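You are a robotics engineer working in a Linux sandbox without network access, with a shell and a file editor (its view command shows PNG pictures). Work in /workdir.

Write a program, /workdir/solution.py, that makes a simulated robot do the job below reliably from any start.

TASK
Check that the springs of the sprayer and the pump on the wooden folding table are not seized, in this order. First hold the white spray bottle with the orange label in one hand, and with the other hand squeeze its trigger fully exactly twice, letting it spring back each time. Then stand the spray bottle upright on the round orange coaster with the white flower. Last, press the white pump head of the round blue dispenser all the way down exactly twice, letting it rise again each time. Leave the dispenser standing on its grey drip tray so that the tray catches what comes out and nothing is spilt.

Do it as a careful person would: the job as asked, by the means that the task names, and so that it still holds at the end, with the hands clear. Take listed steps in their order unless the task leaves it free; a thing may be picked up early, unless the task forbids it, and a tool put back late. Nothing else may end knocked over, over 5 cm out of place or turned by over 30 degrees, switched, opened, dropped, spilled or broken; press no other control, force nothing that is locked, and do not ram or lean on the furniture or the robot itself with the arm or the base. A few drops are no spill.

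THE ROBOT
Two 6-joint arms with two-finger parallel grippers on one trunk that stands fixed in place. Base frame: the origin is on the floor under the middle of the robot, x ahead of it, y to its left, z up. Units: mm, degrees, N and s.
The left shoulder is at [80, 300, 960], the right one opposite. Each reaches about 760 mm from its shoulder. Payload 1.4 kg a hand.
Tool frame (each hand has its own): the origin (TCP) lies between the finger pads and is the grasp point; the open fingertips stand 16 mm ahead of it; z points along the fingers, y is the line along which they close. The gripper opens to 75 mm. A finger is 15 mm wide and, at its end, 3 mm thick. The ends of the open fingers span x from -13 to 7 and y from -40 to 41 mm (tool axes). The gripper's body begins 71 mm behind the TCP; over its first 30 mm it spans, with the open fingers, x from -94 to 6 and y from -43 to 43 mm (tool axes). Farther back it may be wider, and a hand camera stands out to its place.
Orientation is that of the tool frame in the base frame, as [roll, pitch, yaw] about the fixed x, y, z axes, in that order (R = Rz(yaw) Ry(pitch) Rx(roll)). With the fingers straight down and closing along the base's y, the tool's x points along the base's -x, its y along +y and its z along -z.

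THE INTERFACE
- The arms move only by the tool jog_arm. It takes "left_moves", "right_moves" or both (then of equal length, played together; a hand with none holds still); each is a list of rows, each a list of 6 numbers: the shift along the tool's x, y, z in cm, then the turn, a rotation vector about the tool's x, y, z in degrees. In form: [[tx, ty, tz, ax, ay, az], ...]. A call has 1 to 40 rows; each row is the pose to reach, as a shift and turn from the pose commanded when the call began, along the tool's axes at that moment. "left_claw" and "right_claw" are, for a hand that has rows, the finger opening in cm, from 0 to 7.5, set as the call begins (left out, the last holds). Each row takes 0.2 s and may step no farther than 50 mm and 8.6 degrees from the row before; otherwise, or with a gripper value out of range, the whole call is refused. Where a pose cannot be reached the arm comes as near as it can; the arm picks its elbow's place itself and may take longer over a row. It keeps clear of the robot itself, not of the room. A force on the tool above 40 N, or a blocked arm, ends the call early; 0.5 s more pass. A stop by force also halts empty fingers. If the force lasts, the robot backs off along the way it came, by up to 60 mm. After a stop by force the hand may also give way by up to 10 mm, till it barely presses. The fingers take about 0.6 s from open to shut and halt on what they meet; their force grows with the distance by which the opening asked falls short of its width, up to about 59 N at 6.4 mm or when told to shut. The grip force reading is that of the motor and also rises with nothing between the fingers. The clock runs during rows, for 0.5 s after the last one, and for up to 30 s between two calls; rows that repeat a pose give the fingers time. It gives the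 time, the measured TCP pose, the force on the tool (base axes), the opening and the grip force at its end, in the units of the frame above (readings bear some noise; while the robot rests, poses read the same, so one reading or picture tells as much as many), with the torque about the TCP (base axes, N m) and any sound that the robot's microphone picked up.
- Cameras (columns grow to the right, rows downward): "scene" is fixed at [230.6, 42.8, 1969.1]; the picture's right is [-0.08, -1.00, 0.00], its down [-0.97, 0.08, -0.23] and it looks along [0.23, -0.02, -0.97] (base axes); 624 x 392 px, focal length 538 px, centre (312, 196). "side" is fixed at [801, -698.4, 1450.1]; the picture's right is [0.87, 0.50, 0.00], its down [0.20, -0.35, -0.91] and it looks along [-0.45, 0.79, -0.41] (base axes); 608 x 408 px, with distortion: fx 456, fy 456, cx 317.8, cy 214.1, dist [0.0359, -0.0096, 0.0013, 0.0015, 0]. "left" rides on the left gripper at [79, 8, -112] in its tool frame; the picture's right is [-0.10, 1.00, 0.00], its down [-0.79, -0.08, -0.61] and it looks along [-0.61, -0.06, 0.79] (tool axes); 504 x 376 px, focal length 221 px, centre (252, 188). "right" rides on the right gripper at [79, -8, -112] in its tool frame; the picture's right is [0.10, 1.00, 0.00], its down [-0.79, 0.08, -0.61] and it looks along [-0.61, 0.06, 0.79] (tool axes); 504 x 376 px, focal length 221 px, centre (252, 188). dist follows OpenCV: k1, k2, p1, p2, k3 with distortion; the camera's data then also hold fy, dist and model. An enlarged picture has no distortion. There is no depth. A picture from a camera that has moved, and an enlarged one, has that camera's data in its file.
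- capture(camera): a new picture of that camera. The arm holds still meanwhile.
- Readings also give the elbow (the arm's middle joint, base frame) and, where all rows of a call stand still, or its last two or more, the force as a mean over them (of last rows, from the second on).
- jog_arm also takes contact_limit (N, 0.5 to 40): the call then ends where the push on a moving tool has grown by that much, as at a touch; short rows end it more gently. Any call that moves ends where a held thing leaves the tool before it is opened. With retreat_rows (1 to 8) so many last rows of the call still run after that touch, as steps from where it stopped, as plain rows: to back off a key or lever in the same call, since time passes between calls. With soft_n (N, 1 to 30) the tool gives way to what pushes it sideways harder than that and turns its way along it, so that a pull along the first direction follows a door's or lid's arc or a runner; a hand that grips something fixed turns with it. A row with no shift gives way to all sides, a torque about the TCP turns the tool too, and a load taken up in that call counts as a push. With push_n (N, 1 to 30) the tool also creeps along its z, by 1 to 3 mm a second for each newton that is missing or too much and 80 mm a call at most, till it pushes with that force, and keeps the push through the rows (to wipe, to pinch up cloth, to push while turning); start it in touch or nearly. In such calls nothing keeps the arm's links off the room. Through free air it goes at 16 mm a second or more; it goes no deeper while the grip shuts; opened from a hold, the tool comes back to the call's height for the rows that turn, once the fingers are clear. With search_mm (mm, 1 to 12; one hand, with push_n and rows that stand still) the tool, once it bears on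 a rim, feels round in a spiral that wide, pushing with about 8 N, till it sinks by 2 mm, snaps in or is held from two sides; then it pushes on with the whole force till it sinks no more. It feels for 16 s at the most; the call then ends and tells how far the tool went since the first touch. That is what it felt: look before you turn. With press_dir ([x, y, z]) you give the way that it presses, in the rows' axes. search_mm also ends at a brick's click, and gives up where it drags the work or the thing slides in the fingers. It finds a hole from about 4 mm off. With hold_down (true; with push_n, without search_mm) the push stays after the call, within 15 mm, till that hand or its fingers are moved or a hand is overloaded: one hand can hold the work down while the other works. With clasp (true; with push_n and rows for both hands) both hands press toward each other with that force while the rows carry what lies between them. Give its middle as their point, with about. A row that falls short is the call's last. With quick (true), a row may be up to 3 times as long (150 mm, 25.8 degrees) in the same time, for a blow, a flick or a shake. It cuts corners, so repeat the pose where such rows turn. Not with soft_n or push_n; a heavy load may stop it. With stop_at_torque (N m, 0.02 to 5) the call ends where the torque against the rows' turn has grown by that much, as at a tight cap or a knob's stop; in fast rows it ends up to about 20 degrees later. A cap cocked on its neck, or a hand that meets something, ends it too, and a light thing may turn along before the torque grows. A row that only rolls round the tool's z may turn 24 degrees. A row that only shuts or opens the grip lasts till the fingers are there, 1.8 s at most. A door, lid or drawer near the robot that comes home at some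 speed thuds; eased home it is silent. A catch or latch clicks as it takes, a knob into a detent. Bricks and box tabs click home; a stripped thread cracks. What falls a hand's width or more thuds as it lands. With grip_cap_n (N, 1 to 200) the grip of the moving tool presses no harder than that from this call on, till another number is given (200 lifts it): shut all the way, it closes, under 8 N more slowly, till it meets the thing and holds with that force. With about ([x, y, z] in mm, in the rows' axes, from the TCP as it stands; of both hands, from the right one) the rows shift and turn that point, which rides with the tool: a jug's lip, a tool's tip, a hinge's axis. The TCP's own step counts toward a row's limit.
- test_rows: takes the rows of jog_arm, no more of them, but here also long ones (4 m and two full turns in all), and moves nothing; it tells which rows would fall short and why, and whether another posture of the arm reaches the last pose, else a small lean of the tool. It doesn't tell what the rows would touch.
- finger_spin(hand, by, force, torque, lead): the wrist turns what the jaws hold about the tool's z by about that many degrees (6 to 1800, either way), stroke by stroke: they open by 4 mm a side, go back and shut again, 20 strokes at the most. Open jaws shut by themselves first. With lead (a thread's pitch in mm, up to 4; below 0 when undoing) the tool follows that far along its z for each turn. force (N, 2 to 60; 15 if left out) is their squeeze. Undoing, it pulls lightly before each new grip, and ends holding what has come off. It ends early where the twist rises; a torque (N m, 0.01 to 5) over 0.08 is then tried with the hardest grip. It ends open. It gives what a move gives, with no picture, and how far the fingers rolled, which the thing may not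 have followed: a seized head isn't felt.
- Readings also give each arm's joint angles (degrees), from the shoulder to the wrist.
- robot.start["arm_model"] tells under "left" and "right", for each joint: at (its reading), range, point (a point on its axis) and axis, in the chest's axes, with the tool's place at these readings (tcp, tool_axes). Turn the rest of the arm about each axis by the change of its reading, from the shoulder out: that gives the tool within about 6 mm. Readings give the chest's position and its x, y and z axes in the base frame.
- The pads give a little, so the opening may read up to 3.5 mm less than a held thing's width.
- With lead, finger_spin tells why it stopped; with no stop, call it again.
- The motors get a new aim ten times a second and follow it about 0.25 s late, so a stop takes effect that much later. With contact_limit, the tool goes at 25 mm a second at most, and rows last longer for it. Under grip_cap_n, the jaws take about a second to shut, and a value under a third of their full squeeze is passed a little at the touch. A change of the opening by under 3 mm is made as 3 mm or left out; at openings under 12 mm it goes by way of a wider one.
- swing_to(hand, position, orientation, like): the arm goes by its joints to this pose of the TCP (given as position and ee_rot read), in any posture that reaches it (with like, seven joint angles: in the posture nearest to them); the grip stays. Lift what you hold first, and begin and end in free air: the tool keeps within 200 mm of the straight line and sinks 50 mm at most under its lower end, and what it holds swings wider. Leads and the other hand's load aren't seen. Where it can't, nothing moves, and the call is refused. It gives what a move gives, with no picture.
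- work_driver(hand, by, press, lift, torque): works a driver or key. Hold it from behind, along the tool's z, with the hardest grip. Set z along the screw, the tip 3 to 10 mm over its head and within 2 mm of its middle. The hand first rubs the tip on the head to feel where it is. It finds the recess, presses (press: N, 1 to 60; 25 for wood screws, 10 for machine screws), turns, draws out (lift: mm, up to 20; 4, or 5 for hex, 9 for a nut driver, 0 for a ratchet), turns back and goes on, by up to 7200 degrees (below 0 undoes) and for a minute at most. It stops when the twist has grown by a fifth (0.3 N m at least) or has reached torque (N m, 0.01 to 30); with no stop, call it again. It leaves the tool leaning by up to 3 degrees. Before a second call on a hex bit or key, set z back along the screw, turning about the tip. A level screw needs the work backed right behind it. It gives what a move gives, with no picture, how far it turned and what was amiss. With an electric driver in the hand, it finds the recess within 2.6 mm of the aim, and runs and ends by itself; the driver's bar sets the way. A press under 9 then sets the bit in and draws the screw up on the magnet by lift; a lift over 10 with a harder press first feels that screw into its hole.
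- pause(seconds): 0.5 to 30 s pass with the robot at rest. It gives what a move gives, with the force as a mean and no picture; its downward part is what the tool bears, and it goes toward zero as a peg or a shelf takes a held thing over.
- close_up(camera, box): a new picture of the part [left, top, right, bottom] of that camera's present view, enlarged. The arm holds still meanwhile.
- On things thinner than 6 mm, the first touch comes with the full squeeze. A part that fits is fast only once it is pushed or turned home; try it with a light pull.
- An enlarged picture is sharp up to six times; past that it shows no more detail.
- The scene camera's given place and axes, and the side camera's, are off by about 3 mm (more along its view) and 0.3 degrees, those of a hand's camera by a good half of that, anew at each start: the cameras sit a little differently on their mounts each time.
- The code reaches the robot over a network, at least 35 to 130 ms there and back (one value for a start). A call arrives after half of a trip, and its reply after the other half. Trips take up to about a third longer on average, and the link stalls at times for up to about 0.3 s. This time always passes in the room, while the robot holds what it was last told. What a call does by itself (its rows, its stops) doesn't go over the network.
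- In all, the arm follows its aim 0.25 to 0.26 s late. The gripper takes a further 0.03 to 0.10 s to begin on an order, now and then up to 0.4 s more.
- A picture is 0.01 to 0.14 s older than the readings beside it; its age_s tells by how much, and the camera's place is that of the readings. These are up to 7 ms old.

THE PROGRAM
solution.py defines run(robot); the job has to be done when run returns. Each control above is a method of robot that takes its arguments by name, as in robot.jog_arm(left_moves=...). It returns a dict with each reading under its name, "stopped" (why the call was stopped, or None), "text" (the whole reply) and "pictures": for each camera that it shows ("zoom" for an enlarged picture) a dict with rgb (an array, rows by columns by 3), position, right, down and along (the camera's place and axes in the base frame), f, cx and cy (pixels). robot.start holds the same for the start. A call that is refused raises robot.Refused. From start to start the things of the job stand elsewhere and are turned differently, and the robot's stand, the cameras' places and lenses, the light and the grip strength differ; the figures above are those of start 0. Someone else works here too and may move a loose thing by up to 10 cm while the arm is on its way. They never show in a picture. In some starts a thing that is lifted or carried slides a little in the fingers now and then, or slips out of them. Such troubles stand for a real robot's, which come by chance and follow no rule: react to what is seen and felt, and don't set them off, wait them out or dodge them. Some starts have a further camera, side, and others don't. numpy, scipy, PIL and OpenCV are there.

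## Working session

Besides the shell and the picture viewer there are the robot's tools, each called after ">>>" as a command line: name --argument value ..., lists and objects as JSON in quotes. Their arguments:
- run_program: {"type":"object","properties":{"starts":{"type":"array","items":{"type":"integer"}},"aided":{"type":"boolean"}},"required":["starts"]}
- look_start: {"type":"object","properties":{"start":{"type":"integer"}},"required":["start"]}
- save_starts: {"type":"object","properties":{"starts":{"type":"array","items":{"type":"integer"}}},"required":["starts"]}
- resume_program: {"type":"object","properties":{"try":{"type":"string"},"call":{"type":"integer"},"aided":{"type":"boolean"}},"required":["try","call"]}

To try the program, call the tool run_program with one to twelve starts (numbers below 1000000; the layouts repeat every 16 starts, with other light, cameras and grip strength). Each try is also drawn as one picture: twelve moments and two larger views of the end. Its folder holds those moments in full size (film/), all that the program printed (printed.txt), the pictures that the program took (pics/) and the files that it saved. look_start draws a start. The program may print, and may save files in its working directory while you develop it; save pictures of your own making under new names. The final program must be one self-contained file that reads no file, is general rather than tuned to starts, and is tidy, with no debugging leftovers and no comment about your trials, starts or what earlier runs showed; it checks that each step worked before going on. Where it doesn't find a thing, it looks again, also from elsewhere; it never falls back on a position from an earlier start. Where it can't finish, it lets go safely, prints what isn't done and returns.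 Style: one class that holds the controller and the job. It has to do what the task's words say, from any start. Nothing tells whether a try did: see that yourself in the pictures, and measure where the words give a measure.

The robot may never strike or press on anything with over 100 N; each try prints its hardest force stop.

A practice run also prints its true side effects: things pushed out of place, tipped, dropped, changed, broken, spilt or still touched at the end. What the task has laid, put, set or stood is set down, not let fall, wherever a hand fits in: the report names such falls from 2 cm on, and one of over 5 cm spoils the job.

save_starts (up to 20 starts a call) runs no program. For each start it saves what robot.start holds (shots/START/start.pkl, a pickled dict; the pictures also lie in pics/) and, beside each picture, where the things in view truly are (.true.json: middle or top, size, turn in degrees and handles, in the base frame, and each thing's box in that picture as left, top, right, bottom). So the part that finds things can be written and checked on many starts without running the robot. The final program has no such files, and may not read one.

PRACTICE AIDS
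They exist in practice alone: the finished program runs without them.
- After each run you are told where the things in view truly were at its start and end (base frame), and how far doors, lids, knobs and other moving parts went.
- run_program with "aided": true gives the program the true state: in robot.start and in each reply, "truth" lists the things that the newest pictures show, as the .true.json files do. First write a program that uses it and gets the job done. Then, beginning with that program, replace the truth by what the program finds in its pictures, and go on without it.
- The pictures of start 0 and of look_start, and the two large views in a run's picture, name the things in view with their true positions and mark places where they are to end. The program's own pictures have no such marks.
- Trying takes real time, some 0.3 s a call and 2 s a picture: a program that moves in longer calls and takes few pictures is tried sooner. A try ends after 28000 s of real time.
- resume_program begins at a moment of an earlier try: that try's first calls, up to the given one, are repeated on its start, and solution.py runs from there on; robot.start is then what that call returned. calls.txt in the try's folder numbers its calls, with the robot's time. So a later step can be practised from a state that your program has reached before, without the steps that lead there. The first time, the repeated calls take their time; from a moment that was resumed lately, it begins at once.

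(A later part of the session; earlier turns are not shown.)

View /workdir/pics/sides.png

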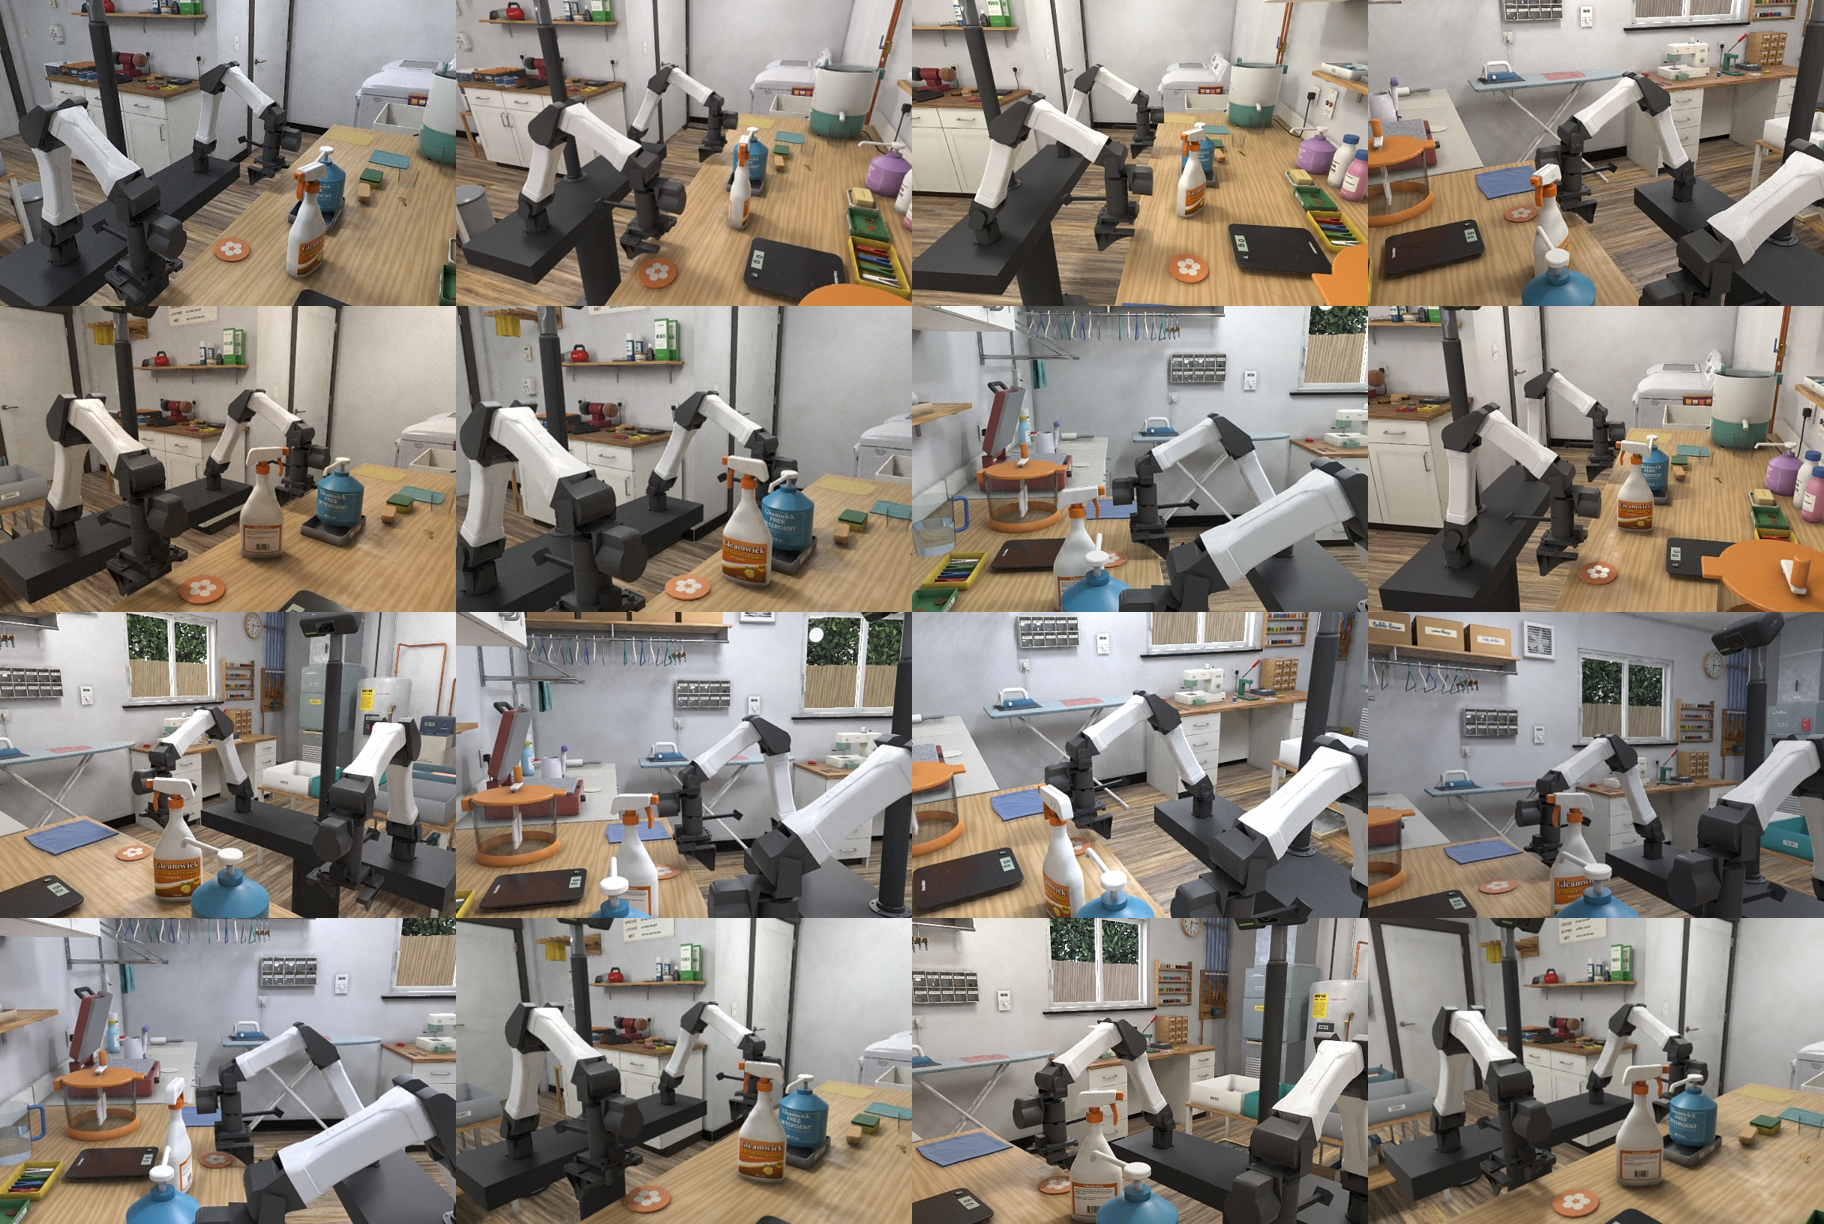

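```bash
cd /workdir; cat > solution.py <<'E'
import numpy as np, pickle
def proj(p,X):
    d=np.array(X)-p['position']; z=d@p['along']
    return np.array([p['cx']+p['f']*(d@p['right'])/z,p['cy']+p['f']*(d@p['down'])/z]),z
def run(robot):
    s=robot.start
    T={t['name']:t for t in s['truth']}
    b=np.array(T['stain spray']['centre']); d=np.array(T['detergent dispenser']['centre'])
    out=[]
    for cam in ('scene','side'):
        p=s['pictures'][cam]; H,W=p['rgb'].shape[:2]
        for X,r in ((b,150),(b+[0,0,90],60),(d+[0,-20,10],130),(d+[0,-20,90],60),(np.array(s['right_position'])+[0,0,80],130)):
            c,z=proj(p,X); h=r*p['f']/z
            try:
                o=robot.close_up(camera=cam,box=[max(0,int(c[0]-h)),max(0,int(c[1]-h)),min(W,int(c[0]+h)),min(H,int(c[1]+h))])
                out.append(o['pictures']['zoom'])
            except robot.Refused as e: print('refused',e); out.append(None)
    pickle.dump((T,out),open('zooms.pkl','wb'))
E
```

```text
(no output)
```

>>> run_program --starts '[4,13,14,1]' --aided true

```text
start 4: the program ran to its end; ended at 1 s after 10 calls; force stops 0; side effects: none; picture: runs/003_start4/film.png
truly, at the start (base frame, mm): stain spray middle [535.0, -32.0, 1015.0], turned -141.0 degrees; stain spray trigger middle [563.0, -9.0, 1105.0], turned to -0.0 degrees (shut 0.0, open 20.0); orange felt coaster with transfer middle [525.0, -232.0, 882.0], turned -29.0 degrees; detergent pump middle [620.0, 205.0, 1076.0], slid to -0.0 (shut 0.0, open 18.0); odds and ends tray middle [620.0, 203.0, 895.0], turned 90.0 degrees; detergent dispenser middle [620.0, 228.0, 980.0], turned 0.0 degrees; stain kit drawer middle [647.0, 360.0, 750.0], slid to 0.0 (shut 0.0, open 336.0); kitchen scale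 tare button middle [714.0, -257.0, 899.0], slid to -0.0 (shut 0.0, open 2.0); stain brush middle [720.0, 368.0, 897.0], turned -80.0 degrees; blue washcloth middle [543.0, -602.0, 883.0], its own corners [[436.0, -505.0, 883.0], [444.0, -703.0, 883.0], [643.0, -695.0, 884.0], [635.0, -498.0, 884.0]], 100% lying open; sock drawer middle [647.0, -80.0, 750.0], slid to -0.0 (shut 0.0, open 336.0); spare pacs drawer middle [647.0, -520.0, 750.0], slid to 0.0 (shut 0.0, open 336.0); sponge middle [720.0, 498.0, 896.0]; kitchen scale middle [800.0, -202.0, 889.0], turned -90.0 degrees; brass door key middle [835.0, 345.0, 881.0], turned -70.0 degrees
truly, at the end (base frame, mm): stain spray middle [535.0, -32.0, 1015.0], turned -141.0 degrees; stain spray trigger middle [563.0, -9.0, 1105.0], turned to -0.0 degrees (shut 0.0, open 20.0); orange felt coaster with transfer middle [525.0, -232.0, 882.0], turned -29.0 degrees; detergent pump middle [620.0, 205.0, 1076.0], slid to -0.0 (shut 0.0, open 18.0); odds and ends tray middle [620.0, 203.0, 895.0], turned 90.0 degrees; detergent dispenser middle [620.0, 228.0, 980.0], turned 0.0 degrees; stain kit drawer middle [647.0, 360.0, 750.0], slid to 0.0 (shut 0.0, open 336.0); kitchen scale tare button middle [714.0, -257.0, 899.0], slid to -0.0 (shut 0.0, open 2.0); stain brush middle [720.0, 368.0, 897.0], turned -80.0 degrees; blue washcloth middle [543.0, -602.0, 883.0], its own corners [[436.0, -505.0, 883.0], [444.0, -703.0, 883.0], [643.0, -695.0, 884.0], [635.0, -498.0, 884.0]], 100% lying open; sock drawer middle [647.0, -80.0, 750.0], slid to -0.0 (shut 0.0, open 336.0); spare pacs drawer middle [647.0, -520.0, 750.0], slid to 0.0 (shut 0.0, open 336.0); sponge middle [720.0, 498.0, 896.0]; kitchen scale middle [800.0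, -202.0, 889.0], turned -90.0 degrees; brass door key middle [835.0, 345.0, 881.0], turned -70.0 degrees
truly, parts that move: stain spray trigger turns from 0 (shut) to 20 (open) degrees: -0 at the start, -0 to -0 on the way, -0 at the end; detergent pump slides from 0 (shut) to 18 (open) mm: -0 at the start, -0 to -0 on the way, -0 at the end; stain kit drawer slides from 0 (shut) to 336 (open) mm: 0 at the start, 0 to 0 on the way, 0 at the end; kitchen scale tare button slides from 0 (shut) to 2 (open) mm: -0 at the start, -0 to -0 on the way, -0 at the end; sock drawer slides from 0 (shut) to 336 (open) mm: -0 at the start, -0 to -0 on the way, -0 at the end; spare pacs drawer slides from 0 (shut) to 336 (open) mm: 0 at the start, 0 to 0 on the way, 0 at the end

start 13: the program ran to its end; ended at 1 s after 10 calls; force stops 0; side effects: none; picture: runs/003_start13/film.png
truly, at the start (base frame, mm): stain spray middle [654.0, -33.0, 1015.0], turned 23.0 degrees; stain spray trigger middle [620.0, -47.0, 1105.0], turned to -0.0 degrees (shut 0.0, open 20.0); orange felt coaster with transfer middle [520.0, -262.0, 882.0], turned -52.0 degrees; detergent pump middle [670.0, 149.0, 1076.0], slid to -0.0 (shut 0.0, open 18.0); detergent dispenser middle [670.0, 172.0, 980.0], turned 0.0 degrees; odds and ends tray middle [670.0, 147.0, 895.0], turned 90.0 degrees; stain kit drawer middle [697.0, 360.0, 750.0], slid to 0.0 (shut 0.0, open 336.0); blue washcloth middle [593.0, -602.0, 883.0], its own corners [[486.0, -505.0, 883.0], [494.0, -703.0, 883.0], [693.0, -695.0, 884.0], [685.0, -498.0, 884.0]], 100% lying open; kitchen scale tare button middle [764.0, -313.0, 899.0], slid to -0.0 (shut 0.0, open 2.0); stain brush middle [770.0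, 312.0, 897.0], turned -80.0 degrees; spare pacs drawer middle [697.0, -520.0, 750.0], slid to 0.0 (shut 0.0, open 336.0); sock drawer middle [697.0, -80.0, 750.0], slid to -0.0 (shut 0.0, open 336.0); sponge middle [770.0, 442.0, 896.0]
truly, at the end (base frame, mm): stain spray middle [654.0, -33.0, 1015.0], turned 23.0 degrees; stain spray trigger middle [620.0, -47.0, 1105.0], turned to -0.0 degrees (shut 0.0, open 20.0); orange felt coaster with transfer middle [520.0, -262.0, 882.0], turned -52.0 degrees; detergent pump middle [670.0, 149.0, 1076.0], slid to -0.0 (shut 0.0, open 18.0); detergent dispenser middle [670.0, 172.0, 980.0], turned 0.0 degrees; odds and ends tray middle [670.0, 147.0, 895.0], turned 90.0 degrees; stain kit drawer middle [697.0, 360.0, 750.0], slid to 0.0 (shut 0.0, open 336.0); blue washcloth middle [593.0, -602.0, 883.0], its own corners [[486.0, -505.0, 883.0], [494.0, -703.0, 883.0], [693.0, -695.0, 884.0], [685.0, -498.0, 884.0]], 100% lying open; kitchen scale tare button middle [764.0, -313.0, 899.0], slid to -0.0 (shut 0.0, open 2.0); stain brush middle [770.0, 312.0, 897.0], turned -80.0 degrees; spare pacs drawer middle [697.0, -520.0, 750.0], slid to 0.0 (shut 0.0, open 336.0); sock drawer middle [697.0, -80.0, 750.0], slid to -0.0 (shut 0.0, open 336.0); sponge middle [770.0, 442.0, 896.0]
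truly, parts that move: stain spray trigger turns from 0 (shut) to 20 (open) degrees: -0 at the start, -0 to -0 on the way, -0 at the end; detergent pump slides from 0 (shut) to 18 (open) mm: -0 at the start, -0 to -0 on the way, -0 at the end; stain kit drawer slides from 0 (shut) to 336 (open) mm: 0 at the start, 0 to 0 on the way, 0 at the end; kitchen scale tare button slides from 0 (shut) to 2 (open) mm: -0 at the start, -0 to -0 on the way, -0 at the end; spare pacs drawer slides from 0 (shut) to 336 (open) mm: 0 at the start, 0 to 0 on the way, 0 at the end; sock drawer slides from 0 (shut) to 336 (open) mm: -0 at the start, -0 to -0 on the way, -0 at the end

start 14: the program ran to its end; ended at 1 s after 10 calls; force stops 0; side effects: none; picture: runs/003_start14/film.png
truly, at the start (base frame, mm): stain spray middle [489.0, -67.0, 1015.0], turned -47.0 degrees; stain spray trigger middle [464.0, -40.0, 1105.0], turned to -0.0 degrees (shut 0.0, open 20.0); orange felt coaster with transfer middle [473.0, -247.0, 882.0], turned -152.0 degrees; detergent pump middle [576.0, 127.0, 1076.0], slid to -0.0 (shut 0.0, open 18.0); detergent dispenser middle [576.0, 150.0, 980.0], turned 0.0 degrees; odds and ends tray middle [576.0, 125.0, 895.0], turned 90.0 degrees; kitchen scale tare button middle [670.0, -335.0, 899.0], slid to -0.0 (shut 0.0, open 2.0); stain brush middle [676.0, 290.0, 897.0], turned -80.0 degrees; stain kit drawer middle [647.0, 310.0, 750.0], slid to 0.0 (shut 0.0, open 336.0); sponge middle [676.0, 420.0, 896.0]; sock drawer middle [647.0, -130.0, 750.0], slid to -0.0 (shut 0.0, open 336.0); kitchen scale middle [756.0, -280.0, 889.0], turned -90.0 degrees; blue washcloth middle [543.0, -652.0, 883.0], its own corners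 [[436.0, -555.0, 883.0], [444.0, -753.0, 883.0], [643.0, -745.0, 884.0], [635.0, -548.0, 884.0]], 100% lying open; spare pacs drawer middle [647.0, -570.0, 750.0], slid to 0.0 (shut 0.0, open 336.0); dosing cup middle [786.0, 460.0, 910.0], turned -90.0 degrees; brass door key middle [835.0, 295.0, 881.0], turned -70.0 degrees
truly, at the end (base frame, mm): stain spray middle [489.0, -67.0, 1015.0], turned -47.0 degrees; stain spray trigger middle [464.0, -40.0, 1105.0], turned to -0.0 degrees (shut 0.0, open 20.0); orange felt coaster with transfer middle [473.0, -247.0, 882.0], turned -152.0 degrees; detergent pump middle [576.0, 127.0, 1076.0], slid to -0.0 (shut 0.0, open 18.0); detergent dispenser middle [576.0, 150.0, 980.0], turned 0.0 degrees; odds and ends tray middle [576.0, 125.0, 895.0], turned 90.0 degrees; kitchen scale tare button middle [670.0, -335.0, 899.0], slid to -0.0 (shut 0.0, open 2.0); stain brush middle [676.0, 290.0, 897.0], turned -80.0 degrees; stain kit drawer middle [647.0, 310.0, 750.0], slid to 0.0 (shut 0.0, open 336.0); sponge middle [676.0, 420.0, 896.0]; sock drawer middle [647.0, -130.0, 750.0], slid to -0.0 (shut 0.0, open 336.0); kitchen scale middle [756.0, -280.0, 889.0], turned -90.0 degrees; blue washcloth middle [543.0, -652.0, 883.0], its own corners [[436.0, -555.0, 883.0], [444.0, -753.0, 883.0], [643.0, -745.0, 884.0], [635.0, -548.0, 884.0]], 100% lying open; spare pacs drawer middle [647.0, -570.0, 750.0], slid to 0.0 (shut 0.0, open 336.0); dosing cup middle [786.0, 460.0, 910.0], turned -90.0 degrees; brass door key middle [835.0, 295.0, 881.0], turned -70.0 degrees
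truly, parts that move: stain spray trigger turns from 0 (shut) to 20 (open) degrees: -0 at the start, -0 to -0 on the way, -0 at the end; detergent pump slides from 0 (shut) to 18 (open) mm: -0 at the start, -0 to -0 on the way, -0 at the end; kitchen scale tare button slides from 0 (shut) to 2 (open) mm: -0 at the start, -0 to -0 on the way, -0 at the end; stain kit drawer slides from 0 (shut) to 336 (open) mm: 0 at the start, 0 to 0 on the way, 0 at the end; sock drawer slides from 0 (shut) to 336 (open) mm: -0 at the start, -0 to -0 on the way, -0 at the end; spare pacs drawer slides from 0 (shut) to 336 (open) mm: 0 at the start, 0 to 0 on the way, 0 at the end

start 1: the program ran to its end; ended at 1 s after 10 calls; force stops 0; side effects: none; picture: runs/003_start1/film.png
truly, at the start (base frame, mm): stain spray middle [634.0, -95.0, 1015.0], turned 94.0 degrees; stain spray trigger middle [637.0, -132.0, 1105.0], turned to -0.0 degrees (shut 0.0, open 20.0); orange felt coaster with transfer middle [491.0, -368.0, 882.0], turned -165.0 degrees; detergent pump middle [620.0, 144.0, 1076.0], slid to -0.0 (shut 0.0, open 18.0); detergent dispenser middle [620.0, 167.0, 980.0], turned 0.0 degrees; odds and ends tray middle [620.0, 142.0, 895.0], turned 90.0 degrees; stain kit drawer middle [647.0, 360.0, 750.0], slid to 0.0 (shut 0.0, open 336.0); kitchen scale tare button middle [714.0, -318.0, 899.0], slid to -0.0 (shut 0.0, open 2.0); stain brush middle [720.0, 307.0, 897.0], turned -80.0 degrees; blue washcloth middle [543.0, -602.0, 883.0], its own corners [[436.0, -505.0, 883.0], [444.0, -703.0, 883.0], [643.0, -695.0, 884.0], [635.0, -498.0, 884.0]], 100% lying open; sponge middle [720.0, 437.0, 896.0]; spare pacs drawer middle [647.0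, -520.0, 750.0], slid to 0.0 (shut 0.0, open 336.0); sock drawer middle [647.0, -80.0, 750.0], slid to -0.0 (shut 0.0, open 336.0); kitchen scale middle [800.0, -263.0, 889.0], turned -90.0 degrees; brass door key middle [835.0, 345.0, 881.0], turned -70.0 degrees
truly, at the end (base frame, mm): stain spray middle [634.0, -95.0, 1015.0], turned 94.0 degrees; stain spray trigger middle [637.0, -132.0, 1105.0], turned to -0.0 degrees (shut 0.0, open 20.0); orange felt coaster with transfer middle [491.0, -368.0, 882.0], turned -165.0 degrees; detergent pump middle [620.0, 144.0, 1076.0], slid to -0.0 (shut 0.0, open 18.0); detergent dispenser middle [620.0, 167.0, 980.0], turned 0.0 degrees; odds and ends tray middle [620.0, 142.0, 895.0], turned 90.0 degrees; stain kit drawer middle [647.0, 360.0, 750.0], slid to 0.0 (shut 0.0, open 336.0); kitchen scale tare button middle [714.0, -318.0, 899.0], slid to -0.0 (shut 0.0, open 2.0); stain brush middle [720.0, 307.0, 897.0], turned -80.0 degrees; blue washcloth middle [543.0, -602.0, 883.0], its own corners [[436.0, -505.0, 883.0], [444.0, -703.0, 883.0], [643.0, -695.0, 884.0], [635.0, -498.0, 884.0]], 100% lying open; sponge middle [720.0, 437.0, 896.0]; spare pacs drawer middle [647.0, -520.0, 750.0], slid to 0.0 (shut 0.0, open 336.0); sock drawer middle [647.0, -80.0, 750.0], slid to -0.0 (shut 0.0, open 336.0); kitchen scale middle [800.0, -263.0, 889.0], turned -90.0 degrees; brass door key middle [835.0, 345.0, 881.0], turned -70.0 degrees
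truly, parts that move: stain spray trigger turns from 0 (shut) to 20 (open) degrees: -0 at the start, -0 to -0 on the way, -0 at the end; detergent pump slides from 0 (shut) to 18 (open) mm: -0 at the start, -0 to -0 on the way, -0 at the end; stain kit drawer slides from 0 (shut) to 336 (open) mm: 0 at the start, 0 to 0 on the way, 0 at the end; kitchen scale tare button slides from 0 (shut) to 2 (open) mm: -0 at the start, -0 to -0 on the way, -0 at the end; spare pacs drawer slides from 0 (shut) to 336 (open) mm: 0 at the start, 0 to 0 on the way, 0 at the end; sock drawer slides from 0 (shut) to 336 (open) mm: -0 at the start, -0 to -0 on the way, -0 at the end
```

```bash
cd /workdir; cat > rect.py <<'E'
import pickle,numpy as np,cv2
def rect(p,O,u,v,ur,vr,s):
    U,V=np.meshgrid(np.arange(ur[0],ur[1],1/s),np.arange(vr[1],vr[0],-1/s))
    X=O+U[...,None]*u+V[...,None]*v-p['position']; z=X@p['along']
    m=cv2.remap(p['rgb'],(p['cx']-.5+p['f']*(X@p['right'])/z).astype('f4'),(p['cy']-.5+p['f']*(X@p['down'])/z).astype('f4'),cv2.INTER_CUBIC)
    m=np.ascontiguousarray(m[...,::-1])
    for a in range(-300,400,10):
        c=(0,0,255) if a%50==0 else (0,160,0)
        o=m.copy()
        if ur[0]<=a<ur[1]: x=int((a-ur[0])*s); cv2.line(o,(x,0),(x,9999),c,1); 
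        if vr[0]<=a<vr[1]: y=int((vr[1]-a)*s); cv2.line(o,(0,y),(9999,y),c,1)
        m=cv2.addWeighted(m,.7,o,.3,0)
        if a%20==0:
            if ur[0]<=a<ur[1]: cv2.putText(m,str(a),(int((a-ur[0])*s),10),0,.35,(255,0,0))
            if vr[0]<=a<vr[1]: cv2.putText(m,str(a),(0,int((vr[1]-a)*s)),0,.35,(255,0,0))
    return m
if __name__=='__main__':
    A=[];B=[]
    for s in (4,13,14):
        T,z=pickle.load(open(f'runs/003_start{s}/zooms.pkl','rb'))
        b=T['stain spray']; y=np.radians(b['yaw']); u=np.array([np.cos(y),np.sin(y),0]); O=np.array(b['centre'][:2]+[880])
        A.append(rect(z[5],O,u,np.array([0,0,1.]),(-70,70),(-10,290),3.2))
        B.append(rect(z[6],O,u,np.array([0,0,1.]),(-70,60),(160,280),4.5))
    cv2.imwrite('pics/a.png',np.hstack(A)); cv2.imwrite('pics/b.png',np.hstack(B))
E
python3 rect.py
```

```text
(no output)
```

View /workdir/pics/a.png

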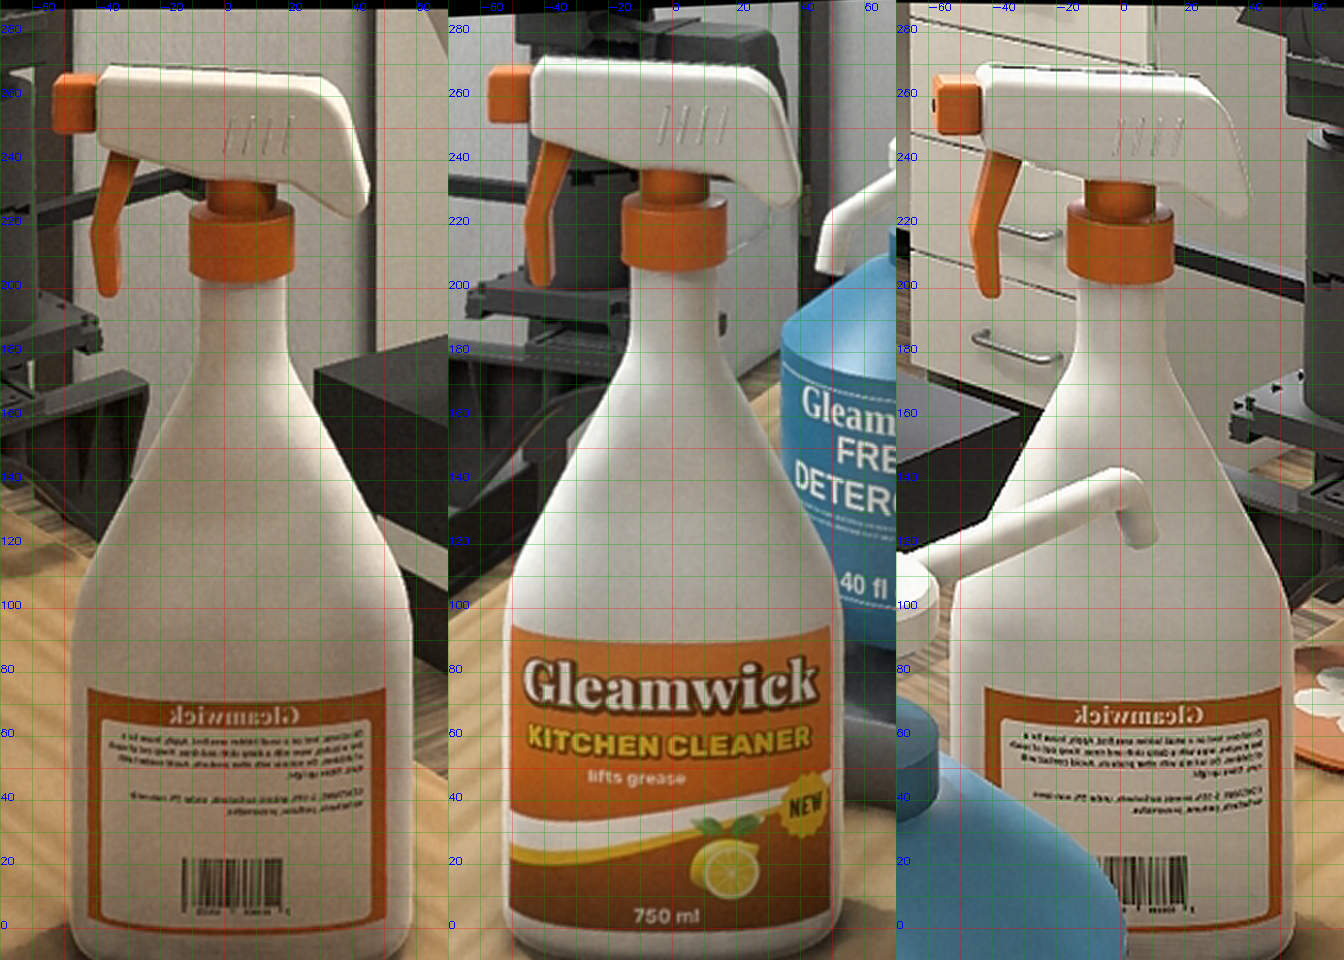

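View /workdir/pics/b.png

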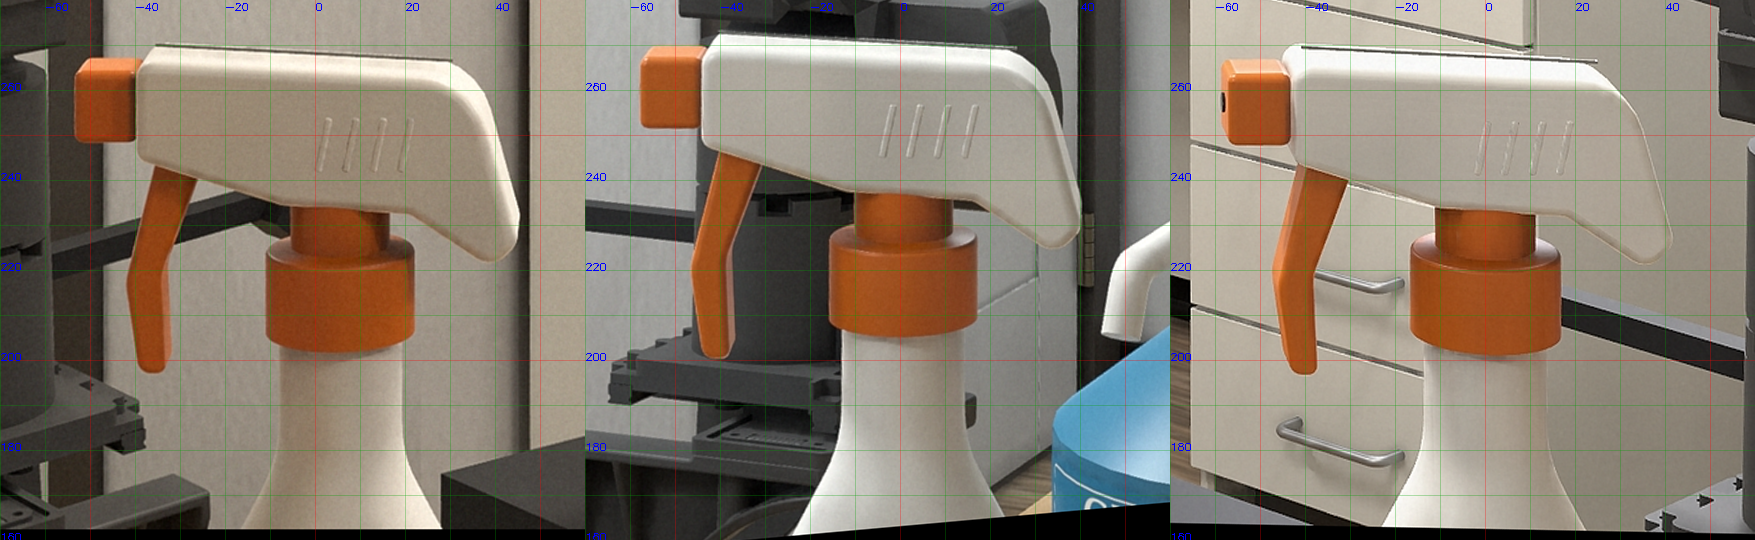

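```bash
cd /workdir; cat > kin.py <<'E'
import numpy as np,pickle
from scipy.spatial.transform import Rotation as Rot
class Arm:
    def __init__(s,m,chest=np.array([0,0,960.])):
        k=[i for i,a in enumerate(m['axis']) if np.linalg.norm(a)>.5]; s.k=k
        s.at=np.array(m['at'])[k]; s.rng=np.array(m['range'])[k]; s.pt=np.array(m['point'])[k]+chest
        s.ax=np.array(m['axis'])[k]; s.ax/=np.linalg.norm(s.ax,axis=1)[:,None]
        s.tcp=np.array(m['tcp'])+chest; s.R0=Rot.from_matrix(np.array(m['tool_axes']).T).as_matrix()
    def fk(s,q):
        R=np.eye(3); t=np.zeros(3); P=[];A=[]
        Rs=Rot.from_rotvec(s.ax*np.radians(q-s.at)[:,None]).as_matrix()
        for p,a,r in zip(s.pt,s.ax,Rs):
            P.append(R@p+t);A.append(R@a)
            t=t+R@(p-r@p); R=R@r
        return R@s.tcp+t,R@s.R0,np.array(P),np.array(A)
    def ik(s,p,R,q,margin=3,n=60):
        q=np.array(q,float)
        for i in range(n):
            x,Q,P,A=s.fk(q)
            e=np.r_[p-x,200*Rot.from_matrix(R@Q.T).as_rotvec()]
            if np.linalg.norm(e)<.3: break
            J=np.vstack([np.cross(A,x-P).T,200*A.T])
            d=np.degrees(np.linalg.solve(J.T@J+30*np.eye(6),J.T@e))
            q=np.clip(q+d/max(1,abs(d).max()/20),s.rng[:,0]+margin,s.rng[:,1]-margin)
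        return q,np.linalg.norm(e)
def hand(head,tilt,roll=0):
    h,t=np.radians([head,tilt])
    z=np.array([np.cos(h)*np.cos(t),np.sin(h)*np.cos(t),-np.sin(t)]); y=np.array([-np.sin(h),np.cos(h),0])
    return np.column_stack([np.cross(y,z),y,z])@Rot.from_euler('z',roll,degrees=True).as_matrix()
if __name__=='__main__':
    d=pickle.load(open('shots/0/start.pkl','rb'))
    A={k:Arm(d['arm_model'][k]) for k in('left','right')}
    def rng(a,p,t):
        ok=[]
        for h in range(-130,140,10):
            q,e=a.ik(np.array(p,float),hand(h,t),[0,40,90,-20,90,0])
            if e<1: ok.append(h)
        return (min(ok),max(ok),len(ok)==(max(ok)-min(ok))//10+1) if ok else None
    for p in [(490,-67),(535,22),(570,-65),(637,-140),(654,-33),(638,5),(433,-88),(444,-324),(627,-390)]:
        print(p,'R body',[rng(A['right'],p+(965,),t) for t in(0,20,40)],'R neck',rng(A['right'],p+(1070,),10))
        print('     L',[rng(A['left'],p+(1110,),t) for t in(-15,0,15)], 'L body',rng(A['left'],p+(965,),20))
    for p in [(537,200),(563,150),(670,124),(720,240)]:
        print(p,[(t,rng(A['left'],p+(1100,),t)) for t in(30,45,60,70)])
E
python3 kin.py
```

```text
(490, -67) R body [(-30, 90, True), (-40, 100, True), (-40, 100, True)] R neck (-40, 90, True)
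     L [(-100, 20, True), (-100, 20, True), (-90, 10, True)] L body (-100, 20, True)
(535, 22) R body [(-30, 100, True), (-30, 100, True), (-20, 90, True)] R neck (-30, 90, True)
     L [(-80, 20, True), (-90, 30, True), (-90, 30, True)] L body (-100, 40, True)
(570, -65) R body [(-40, 90, True), (-40, 90, True), (-30, 80, True)] R neck (-40, 90, True)
     L [(-90, 20, True), (-90, 20, True), (-70, 0, True)] L body (-90, 20, True)
(637, -140) R body [(-50, 80, True), (-40, 70, True), (-30, 60, True)] R neck (-40, 70, True)
     L [(-70, -10, True), (-50, -20, True), None] L body (-50, -30, True)
(654, -33) R body [(-40, 90, True), (-20, 70, True), (20, 30, True)] R neck (-20, 70, True)
     L [(-80, 20, True), (-70, 10, True), (-40, -20, True)] L body (-70, 10, True)
(638, 5) R body [(-30, 90, True), (-20, 70, True), (20, 30, True)] R neck (-20, 70, True)
     L [(-80, 30, True), (-80, 20, True), (-60, 0, True)] L body (-70, 20, True)
(433, -88) R body [(-30, 90, True), (-40, 100, True), (-50, 110, True)] R neck (-30, 90, True)
     L [(-100, 10, True), (-110, 20, True), (-100, 10, True)] L body (-110, 20, True)
(444, -324) R body [(-60, 50, True), (-80, 70, True), (-80, 80, True)] R neck (-70, 60, True)
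     L [(-80, -30, True), (-70, -50, True), None] L body None
(627, -390) R body [(-70, 50, True), (-70, 50, True), (-60, 40, True)] R neck (-70, 50, True)
     L [None, None, None] L body None
(537, 200) [(30, (-70, 40, True)), (45, (-50, 30, True)), (60, None), (70, None)]
(563, 150) [(30, (-70, 30, True)), (45, (-40, 10, True)), (60, None), (70, None)]
(670, 124) [(30, None), (45, None), (60, None), (70, None)]
(720, 240) [(30, None), (45, None), (60, None), (70, None)]
```

```bash
cd /workdir; python3 - <<'E'
import pickle,numpy as np,cv2
from rect import rect
from scipy.spatial.transform import Rotation as Rot
A=[]
for s in (4,13,1):
    T,z=pickle.load(open(f'runs/003_start{s}/zooms.pkl','rb'))
    d=pickle.load(open(f'shots/{s}/start.pkl','rb'))
    R=Rot.from_euler('xyz',d['right_ee_rot'],degrees=True).as_matrix()
    A.append(rect(z[9],np.array(d['right_position'])-40*R[:,1]*(1 if R[1,1]>0 else -1),R[:,0],-R[:,2],(-110,110),(-30,220),2.6))
cv2.imwrite('pics/a.png',np.hstack(A))
B=[]
for s,i in ((4,7),(13,7),(13,2)):
    T,z=pickle.load(open(f'runs/003_start{s}/zooms.pkl','rb'))
    O=np.array(T['detergent dispenser']['centre'][:2]+[880]); p=z[i]
    if i==7:
        B.append(rect(p,O,np.array([0,1.,0]),np.array([0,0,1.]),(-130,90),(-20,230),2.6))
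    else: B.append(rect(p,O+[0,0,205],np.array([0,-1.,0]),np.array([1.,0,0]),(-90,130),(-170,80),2.6))
cv2.imwrite('pics/b.png',np.hstack(B))
E
```

```text
(no output)
```

View /workdir/pics/a.png

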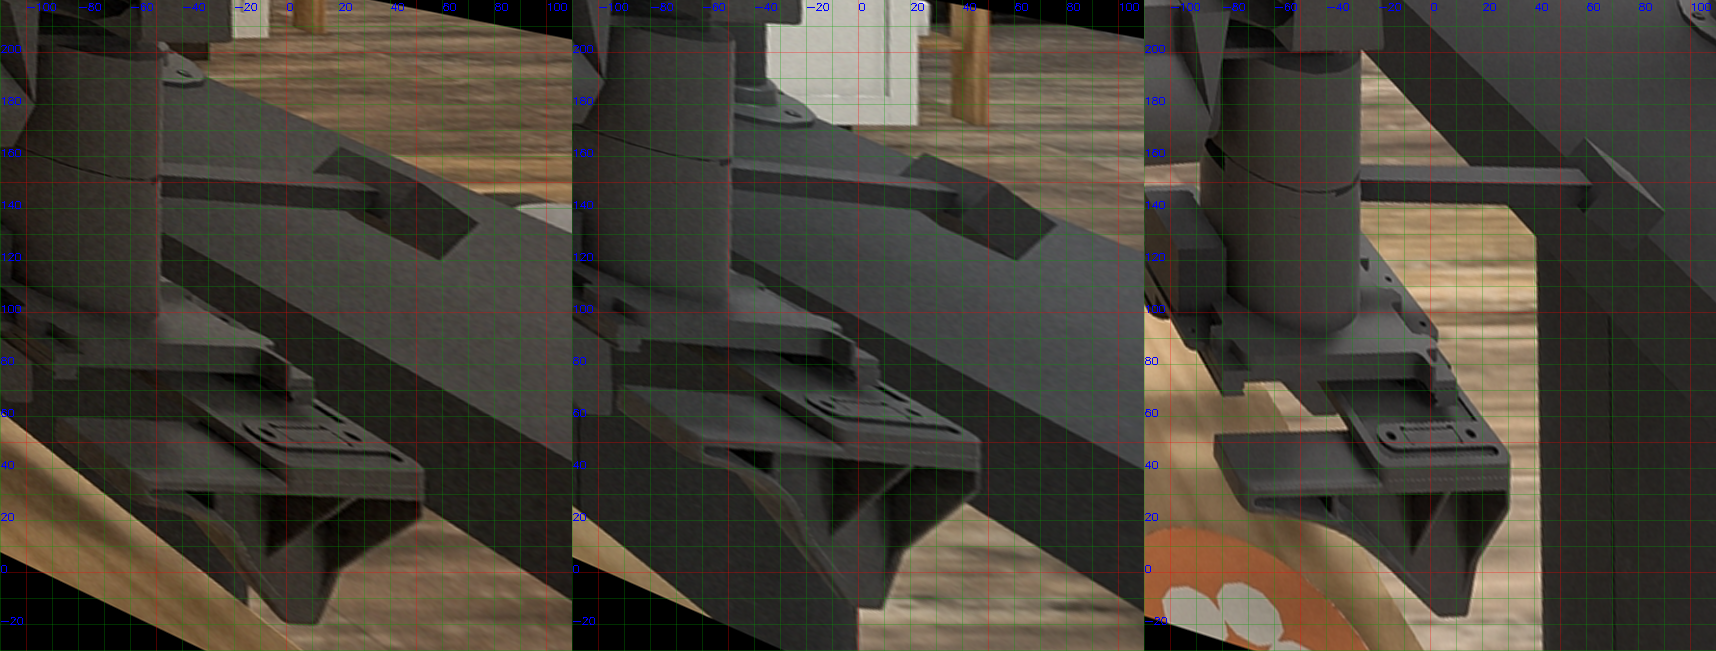

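View /workdir/pics/b.png

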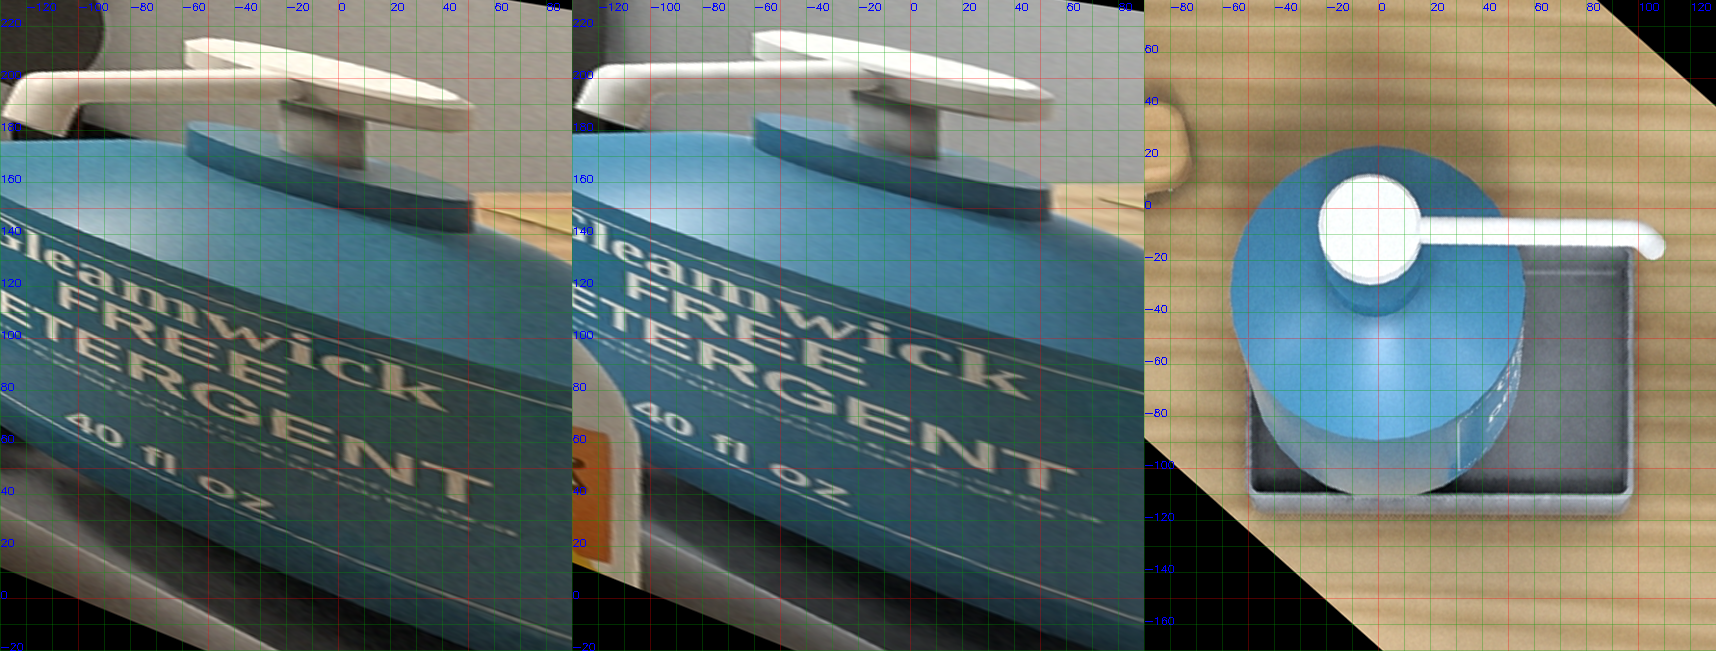

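```bash
cd /workdir; python3 - <<'E'
from kin import *
d=pickle.load(open('shots/0/start.pkl','rb'))
A={k:Arm(d['arm_model'][k]) for k in('left','right')}
for p,h,t in [((330,-300,1100),0,0),((330,-300,1100),0,20),((360,-300,1150),0,20),((350,-250,1100),30,20),((320,-280,1080),10,30),((300,-300,1050),0,45),((400,-150,1000),45,20),((450,-100,965),45,20)]:
    q,e=A['right'].ik(np.array(p,float),hand(h,t),[0,40,90,-20,90,0]); print(p,h,t,q.round(),round(e,1)); print(A['right'].fk(q)[2].round().tolist())
E
cat > base.py <<'E'
import numpy as np, pickle, cv2
from scipy.spatial.transform import Rotation as Rot
def aim(head,tilt,roll=0):
    h,t=np.radians([head,tilt])
    z=np.array([np.cos(h)*np.cos(t),np.sin(h)*np.cos(t),-np.sin(t)]); y=np.array([-np.sin(h),np.cos(h),0])
    return np.column_stack([np.cross(y,z),y,z])@Rot.from_euler('z',roll,degrees=True).as_matrix()
def rv(R): return Rot.from_matrix(R).as_rotvec(degrees=True)
def vr(v): return Rot.from_rotvec(v,degrees=True).as_matrix()
def proj(p,X):
    d=np.array(X)-p['position']; z=d@p['along']
    return np.array([p['cx']+p['f']*(d@p['right'])/z,p['cy']+p['f']*(d@p['down'])/z]),z
class C:
    def __init__(s,robot):
        s.r=robot; s.o=robot.start; s.cmd={h:s.pose(h) for h in('left','right')}; s.log=[]
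        s.T={t['name']:t for t in robot.start.get('truth',[])}
    def pose(s,h): return np.array(s.o[h+'_position']),Rot.from_euler('xyz',s.o[h+'_ee_rot'],degrees=True).as_matrix()
    def go(s,step=35,ang=7,hold=0,**k):
        G={h:k.pop(h) for h in('left','right') if h in k}
        n=1
        for h,(p,R) in G.items():
            p0,R0=s.cmd[h]; n=max(n,int(np.ceil(max(np.linalg.norm(p-p0)/step,np.linalg.norm(rv(R0.T@R))/ang))))
        for h,(p,R) in G.items():
            p0,R0=s.cmd[h]; d=np.r_[R0.T@(p-p0)/10,rv(R0.T@R)]
            k[h+'_moves']=[(d*min(1,i/n)).tolist() for i in range(1,n+1+hold)]
        s.o=s.r.jog_arm(**k)
        for h,(p,R) in G.items():
            s.cmd[h]=(np.array(p,float),R); x,Q=s.pose(h)
            print(h,np.round(p),'err',(x-p).round(1),rv(Q@R.T).round(1),'F',s.o[h+'_force'],'w',s.o[h+'_gripper_width'],s.o[h+'_finger_force'],s.o['stopped'] or '')
    def snap(s,cam,X=None,r=100,tag=''):
        p=s.r.capture(camera=cam)['pictures'][cam]
        if X is not None:
            H,W=p['rgb'].shape[:2]; c,z=proj(p,X); h=r*p['f']/z
            p=s.r.close_up(camera=cam,box=[max(0,int(c[0]-h)),max(0,int(c[1]-h)),min(W,int(c[0]+h)),min(H,int(c[1]+h))])['pictures']['zoom']
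        s.log.append(dict(tag=tag,cam=cam,pic=p,left=s.pose('left'),right=s.pose('right'),T=s.T)); pickle.dump(s.log,open('log.pkl','wb'))
        return p
E
cat base.py > solution.py; cat >> solution.py <<'E'
def run(robot):
    c=C(robot); V=np.array
    c.go(**{h:(c.cmd[h][0]+[-10,0,110],c.cmd[h][1]) for h in c.cmd})
    c.go(left=(V([350,300,1120.]),aim(0,20)),right=(V([350,-300,1120.]),aim(0,20)))
    for cam in('scene','side','left','right'): c.snap(cam)
    c.go(left=(V([370,100,1230.]),aim(-45,0)),right=(V([450,-50,1230.]),aim(45,0)))
    c.snap('left');c.snap('left',c.pose('right')[0]-40*c.pose('right')[1][:,2],90);c.snap('right')
    c.snap('scene',c.pose('right')[0]-60*c.pose('right')[1][:,2],110)
    c.snap('side',c.pose('right')[0]-60*c.pose('right')[1][:,2],110)
    c.go(left=(V([350,300,1120.]),aim(0,20)),right=(V([450,-50,1230.]),aim(45,0,90)))
    c.snap('scene',c.pose('right')[0]-60*c.pose('right')[1][:,2],110)
    c.go(right=(V([450,-50,1230.]),aim(45,0,90)),right_claw=0,hold=4)
    c.snap('scene',c.pose('right')[0]-60*c.pose('right')[1][:,2],110)
    c.go(right=(V([450,-50,1230.]),aim(45,0)))
    c.snap('scene',c.pose('right')[0]-60*c.pose('right')[1][:,2],110); c.snap('right')
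    for d in ([0,0,2],[0,0,4],[0,0,6],[0,0,8],[0,0,6],[0,0,4],[0,0,0],[0,0,-4],[0,2,0],[0,4,0],[0,6,0],[0,4,0],[0,0,0],[2,0,0],[4,0,0],[6,0,0],[2,0,0]):
        c.go(right=(V([450,-50,1230.])+d,aim(45,0)))
E
```

```text
(330, -300, 1100) 0 0 [  0. -63. 152.   1.  90.  -0.] 0.3
[[60.0, -300.0, 919.0], [80.0, -300.0, 960.0], [-154.0, -300.0, 1081.0], [90.0, -300.0, 1144.0], [164.0, -300.0, 1183.0], [199.0, -300.0, 1144.0]]
(330, -300, 1100) 0 20 [  0. -48. 132.  27.  90.  -0.] 0.2
[[60.0, -300.0, 919.0], [80.0, -300.0, 960.0], [-117.0, -300.0, 1135.0], [119.0, -300.0, 1223.0], [202.0, -300.0, 1235.0], [222.0, -300.0, 1186.0]]
(360, -300, 1150) 0 20 [  0. -37. 117.  31.  90.  -0.] 0.1
[[60.0, -300.0, 919.0], [80.0, -300.0, 960.0], [-81.0, -300.0, 1170.0], [149.0, -300.0, 1273.0], [232.0, -300.0, 1285.0], [252.0, -300.0, 1236.0]]
(350, -250, 1100) 30 20 [ -7. -38. 128.  25.  56. -14.] 0.1
[[60.0, -300.0, 919.0], [80.0, -302.0, 960.0], [-82.0, -283.0, 1168.0], [161.0, -312.0, 1229.0], [244.0, -323.0, 1234.0], [256.0, -304.0, 1186.0]]
(320, -280, 1080) 10 30 [ -0. -43. 127.  37.  81.  -5.] 0.3
[[60.0, -300.0, 919.0], [80.0, -300.0, 960.0], [-101.0, -299.0, 1152.0], [136.0, -301.0, 1238.0], [220.0, -301.0, 1235.0], [230.0, -296.0, 1183.0]]
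(300, -300, 1050) 0 45 [  0. -37. 122.  50.  90.   0.] 0.1
[[60.0, -300.0, 919.0], [80.0, -300.0, 960.0], [-78.0, -300.0, 1171.0], [161.0, -300.0, 1251.0], [242.0, -300.0, 1226.0], [239.0, -300.0, 1174.0]]
(400, -150, 1000) 45 20 [ 12. -18. 141. -10.  59. -13.] 0.0
[[60.0, -300.0, 919.0], [80.0, -296.0, 960.0], [1.0, -312.0, 1211.0], [234.0, -264.0, 1128.0], [316.0, -247.0, 1134.0], [324.0, -226.0, 1086.0]]
(450, -100, 965) 45 20 [ 19.   1. 135. -24.  66.  -9.] 0.0
[[60.0, -300.0, 919.0], [79.0, -293.0, 960.0], [83.0, -292.0, 1224.0], [285.0, -222.0, 1091.0], [364.0, -195.0, 1100.0], [374.0, -176.0, 1051.0]]
```

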